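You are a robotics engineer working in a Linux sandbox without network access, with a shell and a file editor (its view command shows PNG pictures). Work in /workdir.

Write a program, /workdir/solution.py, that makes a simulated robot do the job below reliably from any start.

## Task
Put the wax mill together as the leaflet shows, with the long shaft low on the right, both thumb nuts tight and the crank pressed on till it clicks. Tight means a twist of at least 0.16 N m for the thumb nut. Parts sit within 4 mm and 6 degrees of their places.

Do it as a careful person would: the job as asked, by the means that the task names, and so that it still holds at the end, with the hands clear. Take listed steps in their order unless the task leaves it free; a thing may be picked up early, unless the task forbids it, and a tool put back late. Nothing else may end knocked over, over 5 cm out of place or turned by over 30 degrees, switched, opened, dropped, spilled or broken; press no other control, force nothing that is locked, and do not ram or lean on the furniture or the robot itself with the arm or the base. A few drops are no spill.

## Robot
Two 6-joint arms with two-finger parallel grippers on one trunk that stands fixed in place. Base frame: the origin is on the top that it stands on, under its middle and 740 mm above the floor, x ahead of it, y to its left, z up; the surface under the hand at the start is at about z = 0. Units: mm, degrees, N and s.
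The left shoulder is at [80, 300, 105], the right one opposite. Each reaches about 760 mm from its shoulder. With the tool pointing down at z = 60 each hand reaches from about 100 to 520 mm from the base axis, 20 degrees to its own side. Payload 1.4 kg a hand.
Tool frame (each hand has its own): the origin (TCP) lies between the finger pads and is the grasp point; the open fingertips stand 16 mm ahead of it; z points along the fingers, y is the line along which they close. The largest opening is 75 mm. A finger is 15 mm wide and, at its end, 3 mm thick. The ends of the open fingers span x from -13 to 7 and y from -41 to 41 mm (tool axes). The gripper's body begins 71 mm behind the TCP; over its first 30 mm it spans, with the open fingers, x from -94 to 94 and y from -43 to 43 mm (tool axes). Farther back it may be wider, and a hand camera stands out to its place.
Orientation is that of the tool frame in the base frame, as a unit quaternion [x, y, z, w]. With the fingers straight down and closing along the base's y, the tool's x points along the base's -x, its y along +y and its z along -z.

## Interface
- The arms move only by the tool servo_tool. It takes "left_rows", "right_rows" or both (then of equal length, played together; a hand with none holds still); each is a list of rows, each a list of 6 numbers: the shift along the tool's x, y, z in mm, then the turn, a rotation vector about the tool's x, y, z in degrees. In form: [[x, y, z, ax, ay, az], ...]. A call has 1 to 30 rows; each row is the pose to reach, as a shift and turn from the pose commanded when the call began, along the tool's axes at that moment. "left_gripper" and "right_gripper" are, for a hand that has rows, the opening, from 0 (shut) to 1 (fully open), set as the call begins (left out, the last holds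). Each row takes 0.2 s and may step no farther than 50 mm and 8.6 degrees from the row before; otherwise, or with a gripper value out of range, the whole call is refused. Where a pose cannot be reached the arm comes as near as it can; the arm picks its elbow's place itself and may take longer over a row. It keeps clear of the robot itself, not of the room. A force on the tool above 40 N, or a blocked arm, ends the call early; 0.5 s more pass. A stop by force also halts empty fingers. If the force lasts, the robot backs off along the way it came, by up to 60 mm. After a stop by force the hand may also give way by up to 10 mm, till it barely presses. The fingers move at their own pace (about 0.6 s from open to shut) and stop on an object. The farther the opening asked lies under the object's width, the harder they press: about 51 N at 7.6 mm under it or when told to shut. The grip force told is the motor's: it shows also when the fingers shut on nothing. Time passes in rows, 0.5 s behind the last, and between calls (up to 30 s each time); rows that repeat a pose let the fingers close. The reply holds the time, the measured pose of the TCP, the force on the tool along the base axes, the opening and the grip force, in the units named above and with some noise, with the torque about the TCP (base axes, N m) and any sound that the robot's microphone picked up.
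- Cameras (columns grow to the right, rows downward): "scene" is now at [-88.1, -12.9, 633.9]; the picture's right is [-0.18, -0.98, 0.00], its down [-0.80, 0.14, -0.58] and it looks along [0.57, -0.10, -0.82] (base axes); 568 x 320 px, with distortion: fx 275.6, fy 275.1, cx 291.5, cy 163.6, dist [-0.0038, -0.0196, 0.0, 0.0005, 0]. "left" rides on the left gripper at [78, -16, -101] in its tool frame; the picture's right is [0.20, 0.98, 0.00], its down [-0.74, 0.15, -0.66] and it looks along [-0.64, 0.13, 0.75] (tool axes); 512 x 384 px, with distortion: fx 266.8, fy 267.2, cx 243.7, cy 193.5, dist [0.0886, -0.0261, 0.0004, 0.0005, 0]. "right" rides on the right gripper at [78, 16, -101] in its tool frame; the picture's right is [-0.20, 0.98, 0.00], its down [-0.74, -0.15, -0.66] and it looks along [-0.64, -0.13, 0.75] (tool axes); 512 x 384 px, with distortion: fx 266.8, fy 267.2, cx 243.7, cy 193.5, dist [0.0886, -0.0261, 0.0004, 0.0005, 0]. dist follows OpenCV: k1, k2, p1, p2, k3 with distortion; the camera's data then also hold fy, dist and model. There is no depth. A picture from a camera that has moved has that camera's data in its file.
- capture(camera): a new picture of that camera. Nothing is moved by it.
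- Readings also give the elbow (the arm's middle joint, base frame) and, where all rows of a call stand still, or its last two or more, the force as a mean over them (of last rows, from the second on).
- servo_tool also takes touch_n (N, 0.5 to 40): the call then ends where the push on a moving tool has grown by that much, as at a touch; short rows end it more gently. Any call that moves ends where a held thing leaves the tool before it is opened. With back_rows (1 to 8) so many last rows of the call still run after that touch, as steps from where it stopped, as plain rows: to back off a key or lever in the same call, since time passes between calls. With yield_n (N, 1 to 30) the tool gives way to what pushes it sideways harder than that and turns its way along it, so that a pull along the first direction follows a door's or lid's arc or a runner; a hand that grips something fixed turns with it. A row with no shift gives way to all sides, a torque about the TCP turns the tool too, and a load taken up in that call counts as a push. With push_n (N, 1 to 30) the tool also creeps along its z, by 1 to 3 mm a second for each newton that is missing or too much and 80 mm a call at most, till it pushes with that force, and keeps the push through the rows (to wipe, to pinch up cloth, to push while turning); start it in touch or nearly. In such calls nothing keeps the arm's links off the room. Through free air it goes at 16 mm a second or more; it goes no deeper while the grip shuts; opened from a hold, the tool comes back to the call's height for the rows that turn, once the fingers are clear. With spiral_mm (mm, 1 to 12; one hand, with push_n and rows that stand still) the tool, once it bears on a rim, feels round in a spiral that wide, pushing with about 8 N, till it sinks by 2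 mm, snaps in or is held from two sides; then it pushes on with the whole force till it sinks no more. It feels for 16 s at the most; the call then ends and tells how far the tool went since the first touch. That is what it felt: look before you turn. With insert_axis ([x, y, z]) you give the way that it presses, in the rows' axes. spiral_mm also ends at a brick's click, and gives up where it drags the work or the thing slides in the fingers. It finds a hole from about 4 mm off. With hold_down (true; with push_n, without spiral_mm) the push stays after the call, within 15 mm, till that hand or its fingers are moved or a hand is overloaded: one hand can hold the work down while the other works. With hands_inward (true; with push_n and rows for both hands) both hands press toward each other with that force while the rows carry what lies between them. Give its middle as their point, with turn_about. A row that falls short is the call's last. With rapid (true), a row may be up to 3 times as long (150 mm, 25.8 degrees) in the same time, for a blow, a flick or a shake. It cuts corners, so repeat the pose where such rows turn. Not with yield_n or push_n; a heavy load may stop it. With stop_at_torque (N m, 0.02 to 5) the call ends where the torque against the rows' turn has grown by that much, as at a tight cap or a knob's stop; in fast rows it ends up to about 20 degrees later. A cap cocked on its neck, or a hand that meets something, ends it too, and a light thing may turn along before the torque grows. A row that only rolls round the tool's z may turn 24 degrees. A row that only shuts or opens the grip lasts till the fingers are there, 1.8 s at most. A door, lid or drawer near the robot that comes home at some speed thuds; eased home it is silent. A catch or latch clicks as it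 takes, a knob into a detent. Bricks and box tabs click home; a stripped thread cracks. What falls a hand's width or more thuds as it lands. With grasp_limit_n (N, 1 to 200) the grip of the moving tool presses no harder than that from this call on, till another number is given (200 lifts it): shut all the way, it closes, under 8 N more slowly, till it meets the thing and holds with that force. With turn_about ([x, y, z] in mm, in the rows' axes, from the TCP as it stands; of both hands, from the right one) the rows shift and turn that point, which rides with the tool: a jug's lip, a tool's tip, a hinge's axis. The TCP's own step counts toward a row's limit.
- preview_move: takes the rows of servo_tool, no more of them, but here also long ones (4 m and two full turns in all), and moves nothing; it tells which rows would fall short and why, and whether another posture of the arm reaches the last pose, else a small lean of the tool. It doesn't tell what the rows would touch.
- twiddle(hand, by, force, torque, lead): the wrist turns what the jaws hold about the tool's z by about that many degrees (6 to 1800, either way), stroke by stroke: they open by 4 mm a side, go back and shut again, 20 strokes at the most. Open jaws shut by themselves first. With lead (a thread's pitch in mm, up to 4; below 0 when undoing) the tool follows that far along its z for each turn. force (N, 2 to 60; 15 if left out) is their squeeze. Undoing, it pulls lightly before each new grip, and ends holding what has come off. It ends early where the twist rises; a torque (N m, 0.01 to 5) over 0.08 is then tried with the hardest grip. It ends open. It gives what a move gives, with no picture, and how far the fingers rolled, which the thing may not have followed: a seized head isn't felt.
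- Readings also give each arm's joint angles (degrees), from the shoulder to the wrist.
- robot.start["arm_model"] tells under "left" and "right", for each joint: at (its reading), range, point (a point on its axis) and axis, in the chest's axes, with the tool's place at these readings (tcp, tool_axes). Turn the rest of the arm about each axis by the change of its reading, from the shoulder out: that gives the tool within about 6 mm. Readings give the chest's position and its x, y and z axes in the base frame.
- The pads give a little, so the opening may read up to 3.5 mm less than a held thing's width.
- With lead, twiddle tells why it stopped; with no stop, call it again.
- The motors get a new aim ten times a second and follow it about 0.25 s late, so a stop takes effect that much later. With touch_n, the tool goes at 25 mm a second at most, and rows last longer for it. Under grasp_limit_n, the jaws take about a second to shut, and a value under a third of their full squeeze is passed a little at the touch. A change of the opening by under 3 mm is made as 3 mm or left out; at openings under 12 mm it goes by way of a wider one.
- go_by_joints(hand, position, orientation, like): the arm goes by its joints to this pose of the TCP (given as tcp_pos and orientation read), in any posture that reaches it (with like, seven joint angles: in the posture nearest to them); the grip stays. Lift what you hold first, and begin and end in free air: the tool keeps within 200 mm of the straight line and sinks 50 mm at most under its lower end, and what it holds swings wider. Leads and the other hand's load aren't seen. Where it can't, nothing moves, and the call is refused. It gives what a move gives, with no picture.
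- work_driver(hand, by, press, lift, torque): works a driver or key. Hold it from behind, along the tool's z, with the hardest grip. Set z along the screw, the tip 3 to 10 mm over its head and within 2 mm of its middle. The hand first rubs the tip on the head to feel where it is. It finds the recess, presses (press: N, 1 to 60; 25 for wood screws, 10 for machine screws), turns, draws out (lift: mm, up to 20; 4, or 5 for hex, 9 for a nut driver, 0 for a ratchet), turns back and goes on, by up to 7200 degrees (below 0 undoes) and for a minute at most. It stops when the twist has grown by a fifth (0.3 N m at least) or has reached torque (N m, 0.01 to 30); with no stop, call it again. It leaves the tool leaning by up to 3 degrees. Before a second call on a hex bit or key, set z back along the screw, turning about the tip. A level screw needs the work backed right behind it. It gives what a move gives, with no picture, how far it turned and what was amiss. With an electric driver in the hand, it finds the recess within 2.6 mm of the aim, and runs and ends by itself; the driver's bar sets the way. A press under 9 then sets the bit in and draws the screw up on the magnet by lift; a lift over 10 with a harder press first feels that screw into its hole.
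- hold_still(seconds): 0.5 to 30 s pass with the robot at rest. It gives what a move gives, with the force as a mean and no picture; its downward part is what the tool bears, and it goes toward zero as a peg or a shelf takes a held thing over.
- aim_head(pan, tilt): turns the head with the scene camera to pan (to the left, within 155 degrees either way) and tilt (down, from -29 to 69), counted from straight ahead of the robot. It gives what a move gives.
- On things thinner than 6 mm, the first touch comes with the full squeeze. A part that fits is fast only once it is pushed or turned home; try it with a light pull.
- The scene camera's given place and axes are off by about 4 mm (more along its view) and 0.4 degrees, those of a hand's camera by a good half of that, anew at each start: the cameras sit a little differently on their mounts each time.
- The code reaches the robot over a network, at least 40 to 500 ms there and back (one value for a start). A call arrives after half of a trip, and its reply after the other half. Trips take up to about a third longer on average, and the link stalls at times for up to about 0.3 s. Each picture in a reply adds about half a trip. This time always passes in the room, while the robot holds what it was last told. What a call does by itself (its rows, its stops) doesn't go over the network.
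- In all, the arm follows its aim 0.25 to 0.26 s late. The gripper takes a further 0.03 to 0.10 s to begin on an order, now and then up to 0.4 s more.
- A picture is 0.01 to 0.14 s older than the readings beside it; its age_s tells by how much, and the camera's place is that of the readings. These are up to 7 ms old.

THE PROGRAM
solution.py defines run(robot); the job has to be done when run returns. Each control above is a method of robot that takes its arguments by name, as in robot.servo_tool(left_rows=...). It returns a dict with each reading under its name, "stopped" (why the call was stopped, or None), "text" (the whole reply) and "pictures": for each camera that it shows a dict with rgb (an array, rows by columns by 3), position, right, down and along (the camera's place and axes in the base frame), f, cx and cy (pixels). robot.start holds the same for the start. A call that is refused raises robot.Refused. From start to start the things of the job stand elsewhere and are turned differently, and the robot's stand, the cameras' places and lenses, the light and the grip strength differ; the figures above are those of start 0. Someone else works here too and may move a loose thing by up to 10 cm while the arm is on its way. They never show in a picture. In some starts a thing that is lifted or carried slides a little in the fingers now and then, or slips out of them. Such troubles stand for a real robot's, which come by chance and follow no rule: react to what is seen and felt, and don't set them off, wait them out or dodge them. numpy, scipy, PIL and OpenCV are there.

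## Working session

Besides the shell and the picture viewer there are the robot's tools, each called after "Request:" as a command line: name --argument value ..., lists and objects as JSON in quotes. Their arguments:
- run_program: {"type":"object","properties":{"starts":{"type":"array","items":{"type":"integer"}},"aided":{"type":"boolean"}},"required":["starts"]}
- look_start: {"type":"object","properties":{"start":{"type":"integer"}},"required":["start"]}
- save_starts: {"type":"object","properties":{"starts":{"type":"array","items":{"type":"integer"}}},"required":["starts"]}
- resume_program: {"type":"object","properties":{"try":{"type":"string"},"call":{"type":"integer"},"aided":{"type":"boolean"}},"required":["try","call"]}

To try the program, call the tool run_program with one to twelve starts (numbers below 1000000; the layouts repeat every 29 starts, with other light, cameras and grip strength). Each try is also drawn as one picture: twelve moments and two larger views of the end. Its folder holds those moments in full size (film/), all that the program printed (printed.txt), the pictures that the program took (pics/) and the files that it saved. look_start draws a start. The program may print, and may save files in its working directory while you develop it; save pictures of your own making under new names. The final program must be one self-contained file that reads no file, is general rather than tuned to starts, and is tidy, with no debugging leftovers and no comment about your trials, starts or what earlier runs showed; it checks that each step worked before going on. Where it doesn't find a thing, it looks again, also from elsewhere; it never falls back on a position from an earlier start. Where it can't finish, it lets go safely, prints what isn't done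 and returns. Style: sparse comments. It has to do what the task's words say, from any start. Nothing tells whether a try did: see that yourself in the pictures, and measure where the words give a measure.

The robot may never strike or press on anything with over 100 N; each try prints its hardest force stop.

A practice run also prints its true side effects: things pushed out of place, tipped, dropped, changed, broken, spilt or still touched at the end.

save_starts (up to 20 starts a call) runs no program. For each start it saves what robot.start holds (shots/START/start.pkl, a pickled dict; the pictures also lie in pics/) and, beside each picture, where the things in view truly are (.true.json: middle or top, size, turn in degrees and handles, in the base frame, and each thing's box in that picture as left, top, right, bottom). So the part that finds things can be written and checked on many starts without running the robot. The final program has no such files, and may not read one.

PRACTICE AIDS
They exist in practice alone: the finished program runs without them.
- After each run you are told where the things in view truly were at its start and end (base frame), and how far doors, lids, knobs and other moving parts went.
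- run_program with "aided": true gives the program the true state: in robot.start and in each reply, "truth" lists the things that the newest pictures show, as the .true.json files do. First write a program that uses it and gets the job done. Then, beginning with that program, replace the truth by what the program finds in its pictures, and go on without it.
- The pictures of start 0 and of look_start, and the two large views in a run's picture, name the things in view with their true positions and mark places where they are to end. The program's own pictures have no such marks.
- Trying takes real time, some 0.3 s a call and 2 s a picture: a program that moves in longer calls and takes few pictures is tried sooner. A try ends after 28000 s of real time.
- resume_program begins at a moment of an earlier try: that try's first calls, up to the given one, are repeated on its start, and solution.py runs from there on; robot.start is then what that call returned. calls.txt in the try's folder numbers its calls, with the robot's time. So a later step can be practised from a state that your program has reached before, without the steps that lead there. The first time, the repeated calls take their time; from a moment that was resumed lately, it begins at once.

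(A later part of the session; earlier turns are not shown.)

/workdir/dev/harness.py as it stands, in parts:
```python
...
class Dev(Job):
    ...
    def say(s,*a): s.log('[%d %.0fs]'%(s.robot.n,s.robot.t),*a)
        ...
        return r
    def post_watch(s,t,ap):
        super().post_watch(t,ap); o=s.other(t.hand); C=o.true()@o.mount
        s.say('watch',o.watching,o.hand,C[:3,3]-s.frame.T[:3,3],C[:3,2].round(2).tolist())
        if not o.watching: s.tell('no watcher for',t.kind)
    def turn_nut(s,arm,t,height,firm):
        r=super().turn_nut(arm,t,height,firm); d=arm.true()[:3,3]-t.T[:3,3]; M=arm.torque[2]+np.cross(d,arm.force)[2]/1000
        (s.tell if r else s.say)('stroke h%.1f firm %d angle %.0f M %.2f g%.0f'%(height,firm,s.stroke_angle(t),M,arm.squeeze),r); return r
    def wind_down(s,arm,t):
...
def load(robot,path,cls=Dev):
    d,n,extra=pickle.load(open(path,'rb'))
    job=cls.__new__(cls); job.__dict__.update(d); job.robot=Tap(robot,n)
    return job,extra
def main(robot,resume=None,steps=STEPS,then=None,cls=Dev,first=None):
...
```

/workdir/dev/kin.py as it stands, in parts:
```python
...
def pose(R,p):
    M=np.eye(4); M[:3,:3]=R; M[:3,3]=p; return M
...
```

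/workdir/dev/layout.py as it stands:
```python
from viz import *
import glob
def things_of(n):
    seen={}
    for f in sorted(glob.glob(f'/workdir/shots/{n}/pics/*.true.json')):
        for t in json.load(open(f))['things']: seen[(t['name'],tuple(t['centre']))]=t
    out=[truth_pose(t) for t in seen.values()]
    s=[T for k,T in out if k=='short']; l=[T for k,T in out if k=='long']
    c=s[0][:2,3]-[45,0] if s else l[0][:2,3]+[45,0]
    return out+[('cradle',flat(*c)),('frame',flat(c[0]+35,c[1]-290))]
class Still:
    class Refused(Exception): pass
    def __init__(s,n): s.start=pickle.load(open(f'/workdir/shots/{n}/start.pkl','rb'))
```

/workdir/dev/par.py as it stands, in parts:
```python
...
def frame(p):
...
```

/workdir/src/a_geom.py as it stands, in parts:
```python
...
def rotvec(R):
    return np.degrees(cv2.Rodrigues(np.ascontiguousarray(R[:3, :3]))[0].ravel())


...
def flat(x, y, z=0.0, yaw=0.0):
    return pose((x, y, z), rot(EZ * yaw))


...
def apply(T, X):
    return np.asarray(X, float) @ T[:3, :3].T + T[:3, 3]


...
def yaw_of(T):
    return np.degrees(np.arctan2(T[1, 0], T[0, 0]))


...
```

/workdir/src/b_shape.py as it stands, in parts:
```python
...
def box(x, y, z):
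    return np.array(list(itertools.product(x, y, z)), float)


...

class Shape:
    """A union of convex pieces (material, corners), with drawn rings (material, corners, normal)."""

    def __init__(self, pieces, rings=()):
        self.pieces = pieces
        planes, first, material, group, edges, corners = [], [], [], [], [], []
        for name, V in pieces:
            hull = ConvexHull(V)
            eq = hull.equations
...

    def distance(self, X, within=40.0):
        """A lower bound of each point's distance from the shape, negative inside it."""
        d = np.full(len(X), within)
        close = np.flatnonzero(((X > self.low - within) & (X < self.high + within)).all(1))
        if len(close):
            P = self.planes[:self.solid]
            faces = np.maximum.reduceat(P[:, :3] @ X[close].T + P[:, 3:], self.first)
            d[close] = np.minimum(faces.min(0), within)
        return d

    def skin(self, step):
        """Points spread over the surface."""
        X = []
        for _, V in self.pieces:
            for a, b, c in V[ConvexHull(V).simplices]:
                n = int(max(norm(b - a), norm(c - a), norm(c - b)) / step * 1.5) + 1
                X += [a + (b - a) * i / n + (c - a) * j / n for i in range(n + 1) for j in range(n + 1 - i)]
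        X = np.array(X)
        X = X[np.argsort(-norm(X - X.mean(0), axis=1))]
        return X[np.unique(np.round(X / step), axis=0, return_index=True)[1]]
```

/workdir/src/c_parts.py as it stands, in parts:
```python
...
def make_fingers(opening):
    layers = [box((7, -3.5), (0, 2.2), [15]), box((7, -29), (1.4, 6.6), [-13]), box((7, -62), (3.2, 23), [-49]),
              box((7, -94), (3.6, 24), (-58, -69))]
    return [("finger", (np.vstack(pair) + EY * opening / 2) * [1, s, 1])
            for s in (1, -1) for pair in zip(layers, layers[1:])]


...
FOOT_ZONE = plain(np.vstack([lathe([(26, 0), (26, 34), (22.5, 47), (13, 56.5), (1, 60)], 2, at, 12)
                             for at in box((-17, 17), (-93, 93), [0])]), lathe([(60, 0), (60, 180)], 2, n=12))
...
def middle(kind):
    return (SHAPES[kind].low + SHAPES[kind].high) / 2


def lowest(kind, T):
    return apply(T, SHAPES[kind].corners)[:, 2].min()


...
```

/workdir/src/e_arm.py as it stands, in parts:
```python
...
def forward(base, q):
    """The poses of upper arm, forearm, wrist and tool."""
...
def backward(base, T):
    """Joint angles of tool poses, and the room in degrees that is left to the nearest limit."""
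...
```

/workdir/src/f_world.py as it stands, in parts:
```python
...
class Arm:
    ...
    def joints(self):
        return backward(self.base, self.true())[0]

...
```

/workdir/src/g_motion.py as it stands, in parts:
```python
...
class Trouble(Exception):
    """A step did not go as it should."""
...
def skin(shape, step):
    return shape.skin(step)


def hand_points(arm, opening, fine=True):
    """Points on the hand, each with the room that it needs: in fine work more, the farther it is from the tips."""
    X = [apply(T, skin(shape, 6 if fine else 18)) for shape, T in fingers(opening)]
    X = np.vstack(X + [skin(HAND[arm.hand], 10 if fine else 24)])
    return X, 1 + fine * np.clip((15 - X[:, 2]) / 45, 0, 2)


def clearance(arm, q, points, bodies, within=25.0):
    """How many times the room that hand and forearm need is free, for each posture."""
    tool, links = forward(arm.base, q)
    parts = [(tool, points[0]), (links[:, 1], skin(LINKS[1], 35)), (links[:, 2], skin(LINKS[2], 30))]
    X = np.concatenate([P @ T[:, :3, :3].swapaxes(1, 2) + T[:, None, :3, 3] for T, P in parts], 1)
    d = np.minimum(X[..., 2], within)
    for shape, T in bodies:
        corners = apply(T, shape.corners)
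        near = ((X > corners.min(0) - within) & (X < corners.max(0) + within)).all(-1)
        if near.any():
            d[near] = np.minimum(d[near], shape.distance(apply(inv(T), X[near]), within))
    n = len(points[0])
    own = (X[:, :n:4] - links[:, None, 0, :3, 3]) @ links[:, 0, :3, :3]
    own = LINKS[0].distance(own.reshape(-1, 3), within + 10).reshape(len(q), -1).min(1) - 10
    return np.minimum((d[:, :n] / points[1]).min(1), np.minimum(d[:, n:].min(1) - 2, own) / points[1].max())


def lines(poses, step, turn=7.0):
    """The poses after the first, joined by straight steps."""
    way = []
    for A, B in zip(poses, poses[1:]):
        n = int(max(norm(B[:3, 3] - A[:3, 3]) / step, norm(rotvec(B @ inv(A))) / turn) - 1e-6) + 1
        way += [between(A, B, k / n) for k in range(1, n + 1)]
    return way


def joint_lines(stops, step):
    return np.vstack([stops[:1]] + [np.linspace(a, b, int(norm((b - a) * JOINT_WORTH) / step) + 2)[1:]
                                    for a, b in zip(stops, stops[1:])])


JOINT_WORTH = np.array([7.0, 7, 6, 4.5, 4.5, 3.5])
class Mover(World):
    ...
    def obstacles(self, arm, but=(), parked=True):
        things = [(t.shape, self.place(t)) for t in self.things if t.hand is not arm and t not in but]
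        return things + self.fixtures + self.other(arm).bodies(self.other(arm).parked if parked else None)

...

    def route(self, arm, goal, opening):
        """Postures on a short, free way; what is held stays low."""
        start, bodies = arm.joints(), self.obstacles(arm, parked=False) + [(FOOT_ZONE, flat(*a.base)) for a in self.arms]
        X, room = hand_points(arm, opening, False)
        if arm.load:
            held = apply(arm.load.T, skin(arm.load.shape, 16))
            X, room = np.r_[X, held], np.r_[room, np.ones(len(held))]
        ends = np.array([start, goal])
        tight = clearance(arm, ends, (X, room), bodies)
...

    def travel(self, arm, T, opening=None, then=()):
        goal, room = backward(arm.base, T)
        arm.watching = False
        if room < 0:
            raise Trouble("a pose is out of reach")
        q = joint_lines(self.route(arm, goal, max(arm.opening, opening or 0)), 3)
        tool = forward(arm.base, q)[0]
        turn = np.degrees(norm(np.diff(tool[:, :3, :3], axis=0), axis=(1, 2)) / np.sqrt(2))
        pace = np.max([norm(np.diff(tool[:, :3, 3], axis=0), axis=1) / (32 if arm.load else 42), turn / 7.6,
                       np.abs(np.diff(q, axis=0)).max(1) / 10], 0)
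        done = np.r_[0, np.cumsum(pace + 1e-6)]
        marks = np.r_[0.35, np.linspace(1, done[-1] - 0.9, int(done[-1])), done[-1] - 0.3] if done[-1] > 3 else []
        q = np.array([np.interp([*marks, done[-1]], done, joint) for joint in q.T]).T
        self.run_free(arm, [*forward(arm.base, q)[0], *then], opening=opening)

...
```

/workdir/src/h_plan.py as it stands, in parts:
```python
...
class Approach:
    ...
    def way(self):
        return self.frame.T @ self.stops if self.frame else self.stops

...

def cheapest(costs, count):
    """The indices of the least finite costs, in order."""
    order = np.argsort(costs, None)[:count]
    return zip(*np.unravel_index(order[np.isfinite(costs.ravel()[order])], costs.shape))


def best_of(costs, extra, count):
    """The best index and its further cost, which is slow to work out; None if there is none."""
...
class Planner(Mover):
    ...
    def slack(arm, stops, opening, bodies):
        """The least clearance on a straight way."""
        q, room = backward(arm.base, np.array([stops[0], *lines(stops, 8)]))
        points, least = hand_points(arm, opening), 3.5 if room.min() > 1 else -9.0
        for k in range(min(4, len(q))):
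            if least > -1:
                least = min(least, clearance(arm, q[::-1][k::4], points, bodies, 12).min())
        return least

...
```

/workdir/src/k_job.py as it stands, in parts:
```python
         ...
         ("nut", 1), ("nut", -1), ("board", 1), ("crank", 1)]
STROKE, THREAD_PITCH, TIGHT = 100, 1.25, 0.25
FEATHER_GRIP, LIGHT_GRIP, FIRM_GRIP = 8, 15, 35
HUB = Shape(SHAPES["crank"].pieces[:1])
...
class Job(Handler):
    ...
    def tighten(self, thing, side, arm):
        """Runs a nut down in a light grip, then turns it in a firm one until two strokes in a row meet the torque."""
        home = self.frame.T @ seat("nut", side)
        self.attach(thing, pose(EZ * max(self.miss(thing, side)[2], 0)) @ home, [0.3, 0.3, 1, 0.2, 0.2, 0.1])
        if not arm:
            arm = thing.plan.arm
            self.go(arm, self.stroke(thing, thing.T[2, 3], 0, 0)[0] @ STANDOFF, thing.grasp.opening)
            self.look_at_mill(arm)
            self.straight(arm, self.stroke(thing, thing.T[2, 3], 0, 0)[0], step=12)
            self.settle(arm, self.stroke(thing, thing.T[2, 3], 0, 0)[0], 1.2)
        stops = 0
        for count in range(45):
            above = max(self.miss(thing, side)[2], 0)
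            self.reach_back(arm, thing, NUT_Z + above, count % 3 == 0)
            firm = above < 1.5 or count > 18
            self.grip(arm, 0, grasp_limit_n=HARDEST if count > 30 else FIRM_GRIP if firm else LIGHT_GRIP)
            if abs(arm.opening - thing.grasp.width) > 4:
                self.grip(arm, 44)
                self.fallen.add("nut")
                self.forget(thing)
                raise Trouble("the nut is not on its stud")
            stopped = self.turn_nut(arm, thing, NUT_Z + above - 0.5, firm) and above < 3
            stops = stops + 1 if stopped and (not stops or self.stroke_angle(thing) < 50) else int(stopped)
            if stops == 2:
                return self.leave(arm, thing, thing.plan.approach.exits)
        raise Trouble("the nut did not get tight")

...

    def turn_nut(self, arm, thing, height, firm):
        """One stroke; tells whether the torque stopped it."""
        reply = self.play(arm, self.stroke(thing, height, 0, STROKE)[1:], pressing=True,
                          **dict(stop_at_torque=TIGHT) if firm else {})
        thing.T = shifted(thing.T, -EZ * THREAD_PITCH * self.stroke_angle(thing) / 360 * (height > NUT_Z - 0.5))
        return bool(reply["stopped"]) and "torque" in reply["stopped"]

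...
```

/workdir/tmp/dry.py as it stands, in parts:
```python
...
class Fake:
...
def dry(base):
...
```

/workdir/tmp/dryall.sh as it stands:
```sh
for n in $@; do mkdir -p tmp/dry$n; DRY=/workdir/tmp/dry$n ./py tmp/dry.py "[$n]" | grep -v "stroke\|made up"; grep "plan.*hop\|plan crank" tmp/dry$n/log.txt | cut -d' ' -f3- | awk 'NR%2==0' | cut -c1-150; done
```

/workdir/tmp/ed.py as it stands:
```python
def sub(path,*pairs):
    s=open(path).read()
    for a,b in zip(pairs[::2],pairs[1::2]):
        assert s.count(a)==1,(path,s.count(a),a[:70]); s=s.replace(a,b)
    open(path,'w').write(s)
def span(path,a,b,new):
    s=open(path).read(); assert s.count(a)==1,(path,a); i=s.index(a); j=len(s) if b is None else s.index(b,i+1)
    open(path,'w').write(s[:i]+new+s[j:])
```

```bash
cd /workdir; cat > tmp/t.py <<'E'
from ed import *
sub('src/c_parts.py','''box((7, -62), (3.2, 23), [-49]),
              box((7, -94), (3.6, 24), (-58, -69))]''','''box((7, -64), (3.2, 23), [-47.5]),
              box((7, -96), (3.6, 25), (-54, -69))]''')
span('src/g_motion.py','    def route(self, arm, goal, opening):','    def travel(self','''    def swaying_ways(self, arm, ends, wide, n=200):
        """Random ways between two postures, with their costs."""
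        size = self.random.uniform(0.1, 1, (n, 1, 1)) * wide
        sway = self.random.normal(size=(n, 2, 6)) * [22, 16, 16, 22, 18, 22] + [0, -28, -8, 22, 0, 0]
        along = np.sort(self.random.uniform(-0.2, 1.2, (n, 2, 1)), 1).clip(0, 1)
        via = np.clip(ends[0] + along * (ends[1] - ends[0]) + size * sway, JOINT_LOW + 4, JOINT_HIGH - 4)
        via[::2, 1] = via[::2, 0]
        via[0] = ends[0]
        stops = np.concatenate([np.tile(ends[0], (n, 1, 1)), via, np.tile(ends[1], (n, 1, 1))], 1)
        tool = forward(arm.base, via)[0]
        cost = norm(np.diff(stops, axis=1) * JOINT_WORTH, axis=2).sum(1) + tool[..., 2, 3].max(1) * bool(arm.load)
        usable = backward(arm.base, tool)[1].min(1) > 2
        usable[0] = True
        return stops, np.where(usable, cost, np.inf)

    def low_ways(self, arm, ends, n=1500):
        """Random ways on which a held part stays level and low, so that a slip does little harm, with their costs."""
        kind, draw = arm.load.kind, self.random
        held = arm.load.T @ pose(middle(kind))
        A, B = forward(arm.base, ends)[0] @ held
        half = B[2, 3] - lowest(kind, B @ pose(-middle(kind)))
        cruise = half + draw.choice([42, 42, 66, 90], (n, 1))

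        def ramp(p):
            xy = p[:2] + draw.normal(size=(n, 2)) * (110 if p[2] > half + 70 else 15) * draw.uniform(0, 1, (n, 1)) ** 0.5
            top = np.maximum(cruise, p[2] + draw.uniform(0, 30, (n, 1)))
            return [np.tile(p, (n, 1)), np.c_[xy, top], np.c_[xy, cruise]]

        leaving, arriving = ramp(A[:3, 3]), ramp(B[:3, 3])
        bend = (leaving[2] + arriving[2]) / 2 + draw.normal(size=(n, 3)) * [90, 90, 0] * draw.uniform(0, 1, (n, 1))
        X = ndimage.zoom(np.stack([*leaving, bend, *arriving[::-1]], 1), (1, 19 / 7, 1), order=1, mode="nearest")
        steps = norm(np.diff(X, axis=1, prepend=X[:, :1]), axis=2)
        done = np.cumsum(steps, 1) / steps.sum(1, keepdims=True)
        share = np.clip(done / draw.uniform(0.5, 1, (n, 1)), 0, 1) ** draw.uniform(0.7, 2, (n, 1))
        swing = rotvec(B @ inv(A))
        swing = swing * (1 - 360 / (norm(swing) + 1e-9) * (norm(swing) > 120) * draw.integers(2, size=(n, 1, 1)))
        T = np.tile(np.eye(4), (*share.shape, 1, 1))
        R = Rotation.from_rotvec((share[..., None] * swing).reshape(-1, 3), degrees=True).as_matrix()
        T[..., :3, :3], T[..., :3, 3] = R.reshape(*share.shape, 3, 3) @ A[:3, :3], X
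        stops, room = backward(arm.base, T @ inv(held))
        risk = (X[..., 2] - half) / 30 + np.maximum(190 - X[..., 0], 0) / 25
        moves = np.diff(stops, axis=1)
        cost = (steps * risk).sum(1) + norm(moves * JOINT_WORTH, axis=2).sum(1) / 2
        usable = (room.min(1) > min(3, room[0, [0, -1]].min() - 0.5)) & (np.abs(moves).max((1, 2)) < 50)
        return stops, np.where(usable, cost, np.inf)

    def route(self, arm, goal, opening):
        """Postures on a short, free way."""
        bodies = self.obstacles(arm, parked=False) + [(FOOT_ZONE, flat(*a.base)) for a in self.arms]
        X, room = hand_points(arm, opening, False)
        if arm.load:
            held = apply(arm.load.T, skin(arm.load.shape, 16))
            X, room = np.r_[X, held], np.r_[room, np.ones(len(held))]
        ends = np.array([arm.joints(), goal])
        tight = clearance(arm, ends, (X, room), bodies)

        def free(q, margin):
            away = norm((q[:, None] - ends) * JOINT_WORTH, axis=2)
            return (clearance(arm, q, (X, room), bodies) > np.minimum((tight - 1.5 + away / 12).min(1), margin)).all()

        for margin, wide in ((11, None), (20, 0.5), (20, 1), (14, 1.6), (8, 1.2))[not arm.load:]:
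            ways, costs = self.swaying_ways(arm, ends, wide) if wide else self.low_ways(arm, ends)
            for k, in cheapest(costs, 600):
                if free(ways[k][1:-1][::1 if wide else 4], margin):
                    q = joint_lines(ways[k], 12)
                    if free(q[::5], margin) and free(q, margin):
                        return ways[k]
        raise Trouble(f"no free way for the {arm.hand} arm")

''')
old='''def cheapest(costs, count):
    """The indices of the least finite costs, in order."""
    order = np.argsort(costs, None)[:count]
    return zip(*np.unravel_index(order[np.isfinite(costs.ravel()[order])], costs.shape))


'''
sub('src/h_plan.py',old,'')
sub('src/g_motion.py','def lines(poses, step',old+'def lines(poses, step','(32 if arm.load else 42)','(22 if arm.load else 42)',
 'def travel(self, arm, T, opening=None, then=()):','def travel(self, arm, T, opening=None):','[*forward(arm.base, q)[0], *then]','forward(arm.base, q)[0]')
sub('src/k_job.py','STROKE, THREAD_PITCH, TIGHT = 100, 1.25, 0.25','STROKE, THREAD_PITCH = 100, 1.25\nTIGHT, TIGHT_ENOUGH = 0.33, 0.24','8, 15, 35','8, 15, 45',
'''NUT_Z + above - 0.5, firm) and above < 3''','''NUT_Z + above - 0.5, firm and (TIGHT_ENOUGH if count > 30 else TIGHT))
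            stopped &= above < 3''',
'def turn_nut(self, arm, thing, height, firm):','def turn_nut(self, arm, thing, height, torque):','**dict(stop_at_torque=TIGHT) if firm else {})','**dict(stop_at_torque=torque) if torque else {})')
sub('dev/harness.py',"firm %d angle","firm %.2f angle","    def post_watch(s,t,ap):","""    def route(s,arm,goal,opening):
        t0=time.process_time(); w=super().route(arm,goal,opening)
        if arm.load:
            P=forward(arm.base,joint_lines(w,12))[0]@arm.load.T; z=np.array([lowest(arm.load.kind,T) for T in P]); d=norm(np.diff(P[:,:3,3],axis=0),axis=1)
            s.say('route',arm.load.kind,'low' if len(w)>4 else 'SWAY','len %.0f high %.0f max %.0f minx %.0f t %.1f'%(d.sum(),d[z[1:]>75].sum(),z.max(),P[:,0,3].min(),time.process_time()-t0))
        return w
    def post_watch(s,t,ap):""")
E
./py tmp/t.py; sed -i 's/^for n.*/for n in $@; do mkdir -p tmp\/dry$n; DRY=\/workdir\/tmp\/dry$n .\/py tmp\/dry.py "[$n]" | grep -v "stroke\\|made up\\|watcher\\|-> 0\\| end" | tr "\\n" " "; grep "plan.*hop" tmp\/dry$n\/log.txt | cut -d" " -f4 | uniq | tr "\\n" " "; echo; done/' tmp/dryall.sh; cat tmp/dryall.sh
(bash tmp/dryall.sh 0 1 2 3 4 5 6 7 8 9 > tmp/o1.txt 2>&1 &  bash tmp/dryall.sh 10 11 12 13 14 15 16 17 18 19 > tmp/o2.txt 2>&1; wait); cat tmp/o1.txt tmp/o2.txt | cut -c1-300; grep -h route tmp/dry0/log.txt; cat tmp/dry[0-9]*/log.txt | grep route | awk '{k=$4" "$5; n[k]++; l[k]+=$7; h[k]+=$9; t[k]+=$15} END{for(k in n) print k,n[k],l[k]/n[k],h[k]/n[k],t[k]/n[k]}' | sort
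```

```text
for n in $@; do mkdir -p tmp/dry$n; DRY=/workdir/tmp/dry$n ./py tmp/dry.py "[$n]" | grep -v "stroke\|made up\|watcher\|-> 0\| end" | tr "\n" " "; grep "plan.*hop" tmp/dry$n/log.txt | cut -d" " -f4 | uniq | tr "\n" " "; echo; done
Still running in the background as job /tmp/bash_jobs.1000/361a66a74302 (pid 1721).
```

```bash
cd /workdir; cat tmp/o1.txt tmp/o2.txt | cut -c1-400; tail -n 3 tmp/dry*/log.txt | cut -c1-150 | head -30; grep -h route tmp/dry0/log.txt
```

```text
start 0 98 s 
start 1 145 s nut 
start 2 121 s nut 
start 3 138 s block crank 
start 10 305 s trough block 
start 11 100 s block 
start 12 147 s block 
==> tmp/dry/log.txt <==
[301 416s] wound 100 -> 100
[305 419s] miss crank [ 0. -0.  0.  0.  0.  0.]
[306 423s] end

==> tmp/dry0/log.txt <==
[307 430s] wound 100 -> 0
[311 434s] miss crank [ 0. -0.  0.  0.  0.  0.]
[312 438s] end

==> tmp/dry1/log.txt <==
[329 477s] wound 150 -> 0
[333 481s] miss crank [ 0. -0.  0.  0.  0.  0.]
[334 485s] end

==> tmp/dry10/log.txt <==
[330 485s] wound 140 -> 0
[334 489s] miss crank [ 0. -0.  0.  0.  0.  0.]
[335 493s] end

==> tmp/dry11/log.txt <==
[332 478s] wound 140 -> 0
[336 481s] miss crank [ 0. -0.  0.  0.  0.  0.]
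[337 486s] end

==> tmp/dry12/log.txt <==
[329 478s] wound 140 -> 0
[333 482s] miss crank [ 0. -0.  0.  0.  0.  0.]
[334 486s] end

[21 46s] route trough SWAY len 849 high 727 max 234 minx 172 t 7.1
[39 74s] route long SWAY len 556 high 502 max 323 minx 267 t 6.4
[72 111s] route short SWAY len 513 high 477 max 291 minx 348 t 6.5
[99 141s] route block low len 361 high 216 max 193 minx 187 t 2.5
[126 169s] route block low len 380 high 199 max 192 minx 248 t 2.1
[153 200s] route bridge SWAY len 453 high 385 max 246 minx 348 t 6.1
[180 231s] route nut low len 797 high 390 max 231 minx 330 t 2.5
[217 297s] route nut low len 627 high 220 max 213 minx 324 t 1.2
[258 374s] route board SWAY len 754 high 712 max 329 minx 234 t 11.7
[283 406s] route crank low len 153 high 8 max 77 minx 298 t 0.1
```

```bash
cd /workdir; kill -- -$(cat /tmp/bash_jobs.1000/361a66a74302/pid); cat > tmp/t.py <<'E'
from ed import *
span('src/g_motion.py','        def free(q, margin):','        raise Trouble(f"no free way','''        def free(q, margin):
            away = norm((q[:, None] - ends) * JOINT_WORTH, axis=2)
            return clearance(arm, q, (X, room), bodies) > np.minimum((tight - 1.5 + away / 12).min(1), margin)

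        for margin, wide in ((11, None), (20, 0.5), (20, 1), (14, 1.6), (8, 1.2))[not arm.load:]:
            ways, costs = self.swaying_ways(arm, ends, wide) if wide else self.low_ways(arm, ends)
            ways = ways[np.argsort(costs)[:np.isfinite(costs).sum()]]
            for batch in np.split(ways, [4, *range(40, len(ways), 80)]):
                for j in sorted(range(ways.shape[1] - 2, 0, -1), key=lambda j: j % 6):
                    batch = batch[free(batch[:, j], margin)] if len(batch) else batch
                for stops in batch:
                    q = joint_lines(stops, 12)
                    if free(q[::5], margin).all() and free(q, margin).all():
                        return stops
''')
sub('src/g_motion.py','''            xy = p[:2] + draw.normal(size=(n, 2)) * (110 if p[2] > half + 70 else 15) * draw.uniform(0, 1, (n, 1)) ** 0.5
''','''            xy = p[:2] + draw.uniform(-1, 1, (n, 2)) * (240 if p[2] > half + 60 else 20)
''')
E
./py tmp/t.py; nproc; uptime; (bash tmp/dryall.sh 0 > tmp/o1.txt 2>&1 &  bash tmp/dryall.sh 10 > tmp/o2.txt 2>&1; wait); cat tmp/o1.txt tmp/o2.txt | cut -c1-300; grep -h route tmp/dry0/log.txt tmp/dry10/log.txt
```

```text
2
 02:50:10 up 22 min,  0 users,  load average: 2.08, 1.85, 1.08
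start 0 66 s 
start 10 244 s trough block 
[21 46s] route trough low len 631 high 533 max 98 minx 169 t 7.9
[39 72s] route long low len 609 high 239 max 187 minx 184 t 1.2
[72 111s] route short low len 563 high 527 max 190 minx 200 t 2.6
[99 140s] route block low len 333 high 286 max 198 minx 189 t 0.3
[126 168s] route block low len 386 high 344 max 198 minx 258 t 0.8
[153 199s] route bridge low len 495 high 351 max 216 minx 348 t 0.7
[180 231s] route nut low len 699 high 365 max 222 minx 320 t 0.4
[217 296s] route nut low len 654 high 197 max 216 minx 307 t 0.2
[257 371s] route board SWAY len 731 high 674 max 259 minx 243 t 5.7
[282 404s] route crank low len 162 high 33 max 87 minx 292 t 0.2
[21 45s] route trough low len 514 high 0 max 68 minx 165 t 2.4
[34 72s] route trough low len 156 high 0 max 46 minx 165 t 0.2
[52 98s] route long low len 576 high 253 max 184 minx 183 t 0.7
[85 139s] route short low len 689 high 646 max 189 minx 154 t 2.8
[113 173s] route block low len 481 high 0 max 44 minx 130 t 1.5
[125 197s] route block low len 490 high 226 max 203 minx 129 t 0.5
[153 232s] route block low len 546 high 242 max 194 minx 348 t 0.6
[180 265s] route bridge low len 536 high 345 max 207 minx 289 t 0.6
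[207 296s] route nut low len 740 high 295 max 215 minx 194 t 0.9
[244 363s] route nut low len 583 high 222 max 217 minx 265 t 0.3
[283 435s] route board low len 288 high 106 max 135 minx 148 t 0.3
[307 461s] route crank low len 239 high 56 max 90 minx 220 t 0.1
```

```bash
cd /workdir; cat > tmp/t.py <<'E'
from ed import *
sub('src/g_motion.py','risk = (X[..., 2] - half) / 30 + np.maximum(190 - X[..., 0], 0) / 25','risk = np.clip((X[..., 2] - half - 42) / 12, 0, 6) + np.maximum(190 - X[..., 0], 0) / 25')
E
./py tmp/t.py; DRY=/workdir/tmp/dry10 ./py -m cProfile -o /workdir/tmp/prof tmp/dry.py "[10]" | tail -1; ./py -c "
import pstats; pstats.Stats('/workdir/tmp/prof').sort_stats('cumtime').print_stats(32)" | cut -c1-140 | tail -34;  grep -h "route\|plan trough" tmp/dry10/log.txt
```

```text
279 s
    412/1    0.016    0.000  281.605  281.605 {built-in method builtins.exec}
        1    0.001    0.001  281.605  281.605 tmp/dry.py:1(<module>)
        1    0.001    0.001  278.924  278.924 /workdir/dev/harness.py:109(main)
       12    0.000    0.000  278.846   23.237 /workdir/src/k_job.py:310(persist)
       10    0.001    0.000  275.940   27.594 /workdir/src/k_job.py:282(fit)
       10    0.000    0.000  244.024   24.402 /workdir/src/k_job.py:75(fetch)
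       24    0.003    0.000  229.974    9.582 /workdir/dev/harness.py:60(plan)
       24    0.036    0.001  229.947    9.581 /workdir/src/h_plan.py:224(plan)
    10967   49.910    0.005  229.833    0.021 /workdir/src/g_motion.py:22(clearance)
  582/291    0.059    0.000  227.442    0.782 /workdir/src/h_plan.py:89(best_of)
     2223    0.508    0.000  217.979    0.098 /workdir/src/h_plan.py:154(put_cost)
      314    0.004    0.000  212.368    0.676 /workdir/src/h_plan.py:245(fitted)
     2153    0.046    0.000  212.293    0.099 /workdir/src/h_plan.py:247(<lambda>)
     3178    0.331    0.000  211.104    0.066 /workdir/src/h_plan.py:124(slack)
       12    0.002    0.000  182.233   15.186 /workdir/src/j_hands.py:74(pick)
        8    0.001    0.000  164.314   20.539 /workdir/src/h_plan.py:253(some)
       87    0.007    0.000  164.311    1.889 /workdir/src/h_plan.py:257(<genexpr>)
    55536   38.088    0.001  117.800    0.002 /workdir/src/b_shape.py:81(distance)
    19954   73.241    0.004   73.241    0.004 {method 'reduceat' of 'numpy.ufunc' objects}
      201    0.006    0.000   58.202    0.290 /workdir/src/h_plan.py:250(both)
  1083750   50.117    0.000   50.117    0.000 {method 'reduce' of 'numpy.ufunc' objects}
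   270669    0.814    0.000   42.181    0.000 {method 'all' of 'numpy.ndarray' objects}
      244    0.013    0.000   32.323    0.132 /workdir/src/h_plan.py:144(exit_from)
       56    0.014    0.000   31.557    0.564 /workdir/src/g_motion.py:203(travel)
       56    0.006    0.000   28.093    0.502 /workdir/dev/harness.py:84(route)
       56    0.049    0.001   28.022    0.500 /workdir/src/g_motion.py:177(route)
       10    0.000    0.000   27.279    2.728 /workdir/dev/harness.py:101(bring)
       10    0.001    0.000   27.279    2.728 /workdir/src/j_hands.py:152(bring)
     1477    0.096    0.000   25.755    0.017 /workdir/src/g_motion.py:187(free)
       30    0.001    0.000   24.957    0.832 /workdir/src/g_motion.py:228(go)
       10    0.001    0.000   14.854    1.485 /workdir/dev/harness.py:90(post_watch)


[15 35s] plan trough left w 3 pad [-27.5   0.   37. ] z [0.0, 0.26, -0.97] hop [165. 175.]
[21 45s] plan trough left w 3 pad [-27.5  -0.4  38.4] z [0.0, 0.26, -0.97] hop [165. 175.]
[21 45s] route trough low len 514 high 0 max 68 minx 165 t 2.2
[28 59s] plan trough right w 3 pad [-27.5  -4.   37. ] z [0.0, 0.42, -0.91] final c1.6
[34 72s] plan trough right w 3 pad [-27.5  -4.6  38.4] z [0.0, 0.42, -0.91] final c1.6
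[34 72s] route trough low len 164 high 0 max 45 minx 165 t 0.2
[52 98s] route long low len 576 high 253 max 184 minx 183 t 1.2
[85 139s] route short low len 689 high 646 max 189 minx 154 t 2.7
[113 173s] route block low len 481 high 0 max 44 minx 130 t 1.4
[125 197s] route block low len 490 high 226 max 203 minx 129 t 0.6
[153 232s] route block low len 546 high 242 max 194 minx 348 t 0.7
[180 265s] route bridge low len 600 high 335 max 206 minx 285 t 0.7
[207 297s] route nut low len 740 high 295 max 215 minx 194 t 1.6
[244 363s] route nut low len 583 high 222 max 217 minx 265 t 0.3
[283 436s] route board low len 288 high 106 max 135 minx 148 t 0.3
[307 462s] route crank low len 269 high 10 max 78 minx 204 t 0.2
```

```bash
cd /workdir; cat > tmp/t.py <<'E'
from ed import *
span('src/b_shape.py','    def distance(self, X, within=40.0):','    def skin(self','''    def distance(self, X, within=40.0):
        """A lower bound of each point's distance from the shape, negative inside it."""
        d, X = np.full(len(X), float(within)), np.ascontiguousarray(X.T)
        for (a, b), (low, high) in zip(self.spans, self.boxes):
            close = in_box(X, low - within, high + within)
            if len(close):
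                P = self.planes[a:b]
                d[close] = np.minimum(d[close], (P[:, :3] @ X[:, close] + P[:, 3:]).max(0))
        return d

''')
sub('src/b_shape.py','class Shape:','''def in_box(columns, low, high):
    """The indices of the points, given as columns, that lie between two corners."""
    return np.flatnonzero(((columns > low[:, None]) & (columns < high[:, None])).all(0))


class Shape:''')
span('src/g_motion.py','def clearance(','def cheapest','''def clearance(arm, q, points, bodies, within=25.0):
    """How many times the room that hand and forearm need is free, for each posture."""
    tool, links = forward(arm.base, q)
    parts = [(tool, points[0]), (links[:, 1], skin(LINKS[1], 35)), (links[:, 2], skin(LINKS[2], 30))]
    X = np.concatenate([T[:, :3, :3] @ P.T + T[:, :3, 3:] for T, P in parts], 2)
    columns = np.hstack(X)
    d, low, high = np.minimum(columns[2], within), columns.min(1), columns.max(1)
    for shape, T in bodies:
        corners = T[:3, :3] @ shape.corners.T + T[:3, 3:]
        first, last = corners.min(1) - within, corners.max(1) + within
        if (first < high).all() and (last > low).all() and len(near := in_box(columns, first, last)):
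            d[near] = np.minimum(d[near], shape.distance((columns[:, near].T - T[:3, 3]) @ T[:3, :3], within))
    d, n = d.reshape(len(q), -1), len(points[0])
    own = links[:, 0, :3, :3].swapaxes(1, 2) @ (X[:, :, :n:4] - links[:, 0, :3, 3:])
    own = LINKS[0].distance(np.hstack(own).T, within + 10).reshape(len(q), -1).min(1) - 10
    return np.minimum((d[:, :n] / points[1]).min(1), np.minimum(d[:, n:].min(1) - 2, own) / points[1].max())


''')
sub('src/h_plan.py','''        for k in range(min(4, len(q))):
            if least > -1:
                least = min(least, clearance(arm, q[::-1][k::4], points, bodies, 12).min())''','''        for part in (q[::-12], *(q[k::3] for k in range(min(3, len(q))))):
            if least > -1:
                least = min(least, clearance(arm, part, points, bodies, 12).min())''')
E
./py tmp/t.py; DRY=/workdir/tmp/dry10 ./py -m cProfile -o /workdir/tmp/prof tmp/dry.py "[10]" | tail -1; ./py -c "
import pstats; pstats.Stats('/workdir/tmp/prof').sort_stats('tottime').print_stats(12)" | cut -c1-140 | tail -16;  grep -h "plan trough" tmp/dry10/log.txt
```

```text
50 s

   ncalls  tottime  percall  cumtime  percall filename:lineno(function)
     6374    7.109    0.001   25.826    0.004 /workdir/src/g_motion.py:22(clearance)
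   760585    4.548    0.000    4.548    0.000 {method 'reduce' of 'numpy.ufunc' objects}
   157360    3.612    0.000    7.501    0.000 /workdir/src/b_shape.py:25(in_box)
    25972    3.148    0.000    9.042    0.000 /workdir/src/b_shape.py:86(distance)
     5974    2.238    0.000    3.431    0.001 /workdir/src/e_arm.py:36(backward)
    19019    2.232    0.000    7.641    0.000 /workdir/src/e_arm.py:22(forward)
    76150    1.881    0.000    4.367    0.000 /workdir/src/e_arm.py:12(spins)
       27    1.559    0.058    1.977    0.073 /workdir/src/b_shape.py:96(skin)
     2658    0.925    0.000    1.707    0.001 /workdir/src/b_shape.py:68(cast)


[15 34s] plan trough left w 3 pad [-27.5  16.   37. ] z [0.0, -0.34, -0.94] final c0.8
[21 46s] plan trough left w 3 pad [-27.5  16.5  38.4] z [0.0, -0.34, -0.94] final c0.8
```

```bash
cd /workdir; (bash tmp/dryall.sh 0 1 2 3 4 5 6 7 8 9 > tmp/o1.txt 2>&1 &  bash tmp/dryall.sh 10 11 12 13 14 15 16 17 18 19 > tmp/o2.txt 2>&1; wait); cat tmp/o1.txt tmp/o2.txt | cut -c1-300;  cat tmp/dry[0-9]*/log.txt | grep route | awk '{k=$4" "$5; n[k]++; l[k]+=$7; h[k]+=$9; t[k]+=$15} END{for(k in n) print k,n[k],l[k]/n[k],h[k]/n[k],t[k]/n[k]}' | sort
```

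```text
start 0 33 s 
start 1 41 s nut 
start 2 44 s nut 
start 3 45 s block crank 
start 4 49 s nut 
start 5 47 s block 
start 6 45 s block 
start 7 40 s block 
start 8 56 s trough block nut 
start 9 38 s board 
start 10 40 s block 
start 11 43 s block 
start 12 41 s block 
start 13 32 s 
start 14 40 s 
start 15 42 s nut 
start 16 47 s nut crank 
start 17 34 s 
start 18 51 s block nut 
start 19 41 s nut board 
block SWAY 3 489.667 439.333 1.63333
block low 48 432.292 190 0.254167
board SWAY 10 782.8 722.1 1.67
board low 12 371.083 141.917 0.225
bridge SWAY 2 667 587 0.95
bridge low 18 622.333 325.222 0.205556
crank low 22 219.136 33.7273 0.104545
long SWAY 2 528 463 0.75
long low 18 528.444 296.222 0.372222
nut SWAY 1 717 568 0.7
nut low 47 600.915 246.66 0.221277
short SWAY 9 477.444 431.333 1.13333
short low 11 585.636 484.727 0.672727
trough SWAY 12 915 762.583 1.78333
trough low 9 578.778 187.111 0.933333
```

```bash
cd /workdir; grep "SWAY" tmp/dry[0-9]*/log.txt | grep "trough\|board\|short" | awk '{split($1,a,"/"); printf "%s:%s ", a[2],$4}'; cat > tmp/t2.py <<'E'
from dry import *
import dry as D
class X(dry(Dev)):
    def low_ways(s,arm,ends,n=1500):
        w,c=super().low_ways(arm,ends,n); k=arm.load.kind
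        if k in want:
            ok=w[np.isfinite(c)]; A,B=forward(arm.base,ends)[0]@arm.load.T
            print(k,arm.hand,'usable',len(ok),'ends',ends,A[:3,3],round(yaw_of(A)),B[:3,3],round(yaw_of(B)))
            P,room=hand_points(arm,arm.opening,False); held=apply(arm.load.T,skin(arm.load.shape,16)); pts=(np.r_[P,held],np.r_[room,np.ones(len(held))])
            bodies=s.obstacles(arm,parked=False)
            if len(ok): print('  free share',[int(100*np.mean(clearance(arm,ok[:300,j],pts,bodies)>11)) for j in range(19)])
        return w,c
want=('trough','board','short')
for n in eval(sys.argv[1]):
    D.n=n; main(Fake(n),cls=X)
E
./py tmp/t2.py "[2,5]" | grep -v "stroke\|watch"
```

```text
dry0:board dry1:trough dry10:trough dry10:short dry11:trough dry11:short dry12:trough dry12:short dry12:board dry13:board dry14:trough dry14:short dry15:trough dry15:short dry16:board dry17:trough dry17:board dry18:trough dry18:short dry2:trough dry2:short dry3:board dry4:trough dry4:board dry5:trough dry5:short dry5:board dry7:board dry8:short dry9:trough dry9:board made up block
made up nut
trough left usable 1489 ends [[-25.9  30.3  77.9  50.3 -12.9 -29.4]
 [-62.5 -12.5 129.3  39.2   8.   26.7]] [483.7 143.1  29.4] 96 [213.  50.  26.] 0
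  free share [100, 48, 36, 50, 50, 49, 48, 6, 3, 4, 1, 3, 72, 72, 72, 72, 87, 100, 100]
short left usable 475 ends [[  4.1   6.8 110.2  61.7 -19.9 -85.6]
 [-49.2  -0.9  93.3  52.7  -7.6  48.6]] [357.3 340.   59.1] 0 [348.  50. 205.] 180
  free share [0, 45, 75, 84, 80, 67, 52, 45, 42, 33, 28, 26, 28, 48, 66, 96, 88, 56, 100]
board right usable 1079 ends [[ 69.5  16.9 103.4  34.8   1.5   3.2]
 [ 67.2   5.3  95.9  48.4   6.2 -28.7]] [206.9  84.8  29.7] -24 [251.  50. 137.] 0
  free share [100, 100, 86, 73, 73, 73, 73, 62, 54, 48, 45, 38, 38, 42, 53, 61, 61, 71, 100]
[328 471s] wound 140 -> 0
[333 479s] end
trough left usable 1489 ends [[ -9.4  29.1  79.9  49.1 -12.  -27.1]
 [-62.4 -12.5 129.2  39.2   8.   26.8]] [507.7 269.1  29.4] 110 [213.  50.  26.] 0
  free share [100, 100, 100, 100, 100, 100, 100, 83, 36, 13, 2, 2, 72, 71, 71, 71, 89, 100, 100]
short left usable 475 ends [[  4.1   6.8 110.1  61.7 -19.9 -85.6]
 [-49.2  -0.9  93.3  52.7  -7.6  48.6]] [357.3 340.   59.1] 0 [348.  50. 205.] 180
  free share [0, 45, 75, 84, 80, 67, 52, 45, 42, 33, 28, 27, 30, 48, 66, 96, 88, 56, 100]
board left usable 858 ends [[-23.1  43.6  60.4  74.9  20.   86.8]
 [-60.9  -8.8 108.4  53.6  -5.8  33.9]] [472.9 104.1  29.7] 160 [251.  50. 137.] 180
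  free share [100, 100, 88, 75, 75, 75, 75, 12, 7, 12, 27, 43, 42, 49, 54, 61, 62, 70, 100]
[326 471s] wound 140 -> 0
[331 479s] end
```

```bash
cd /workdir; cat > tmp/t.py <<'E'
from ed import *
sub('src/g_motion.py','draw.choice([42, 42, 66, 90], (n, 1))','draw.choice([42, 42, 66, 66, 90, 140, 210], (n, 1))','[90, 90, 0]','[170, 170, 0]','ends, n=1500','ends, n=2500',
'np.maximum(190 - X[..., 0], 0) / 25','np.maximum(190 - X[..., 0], 0) / 25\n        risk += 6 * (np.abs(X - self.frame.T[:3, 3])[..., :2] < (90, 130)).all(-1)')
E
./py tmp/t.py; (bash tmp/dryall.sh 0 1 2 3 4  > tmp/o1.txt 2>&1 &  bash tmp/dryall.sh 5 10 11 12 13 > tmp/o2.txt 2>&1; wait); cat tmp/o1.txt tmp/o2.txt | cut -c1-300 | tr '\n' ' '; echo;  cat tmp/dry{0,1,2,3,4,5,10,11,12,13}/log.txt | grep route | awk '{k=$4" "$5; n[k]++; l[k]+=$7; h[k]+=$9; m[k]+=$11; t[k]+=$15} END{for(k in n) printf "%s n%d len %d high %d max %d t %.1f\n", k,n[k],l[k]/n[k],h[k]/n[k],m[k]/n[k],t[k]/n[k]}' | sort
```

```text
start 0 33 s  start 1 42 s nut  start 2 47 s nut  start 3 46 s block crank  start 4 40 s nut  start 5 43 s block  start 10 40 s block  start 11 46 s block  start 12 44 s block  start 13 31 s  
block low n26 len 447 high 217 max 164 t 0.3
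board SWAY n4 len 745 high 692 max 263 t 1.8
board low n6 len 542 high 313 max 142 t 0.4
bridge SWAY n1 len 680 high 629 max 230 t 0.9
bridge low n9 len 643 high 301 max 214 t 0.2
crank low n11 len 243 high 33 max 78 t 0.2
long SWAY n2 len 550 high 498 max 272 t 0.8
long low n8 len 575 high 307 max 192 t 0.3
nut low n23 len 626 high 257 max 196 t 0.2
short low n10 len 567 high 390 max 208 t 0.6
trough SWAY n4 len 966 high 819 max 327 t 1.8
trough low n6 len 610 high 196 max 96 t 0.9
```

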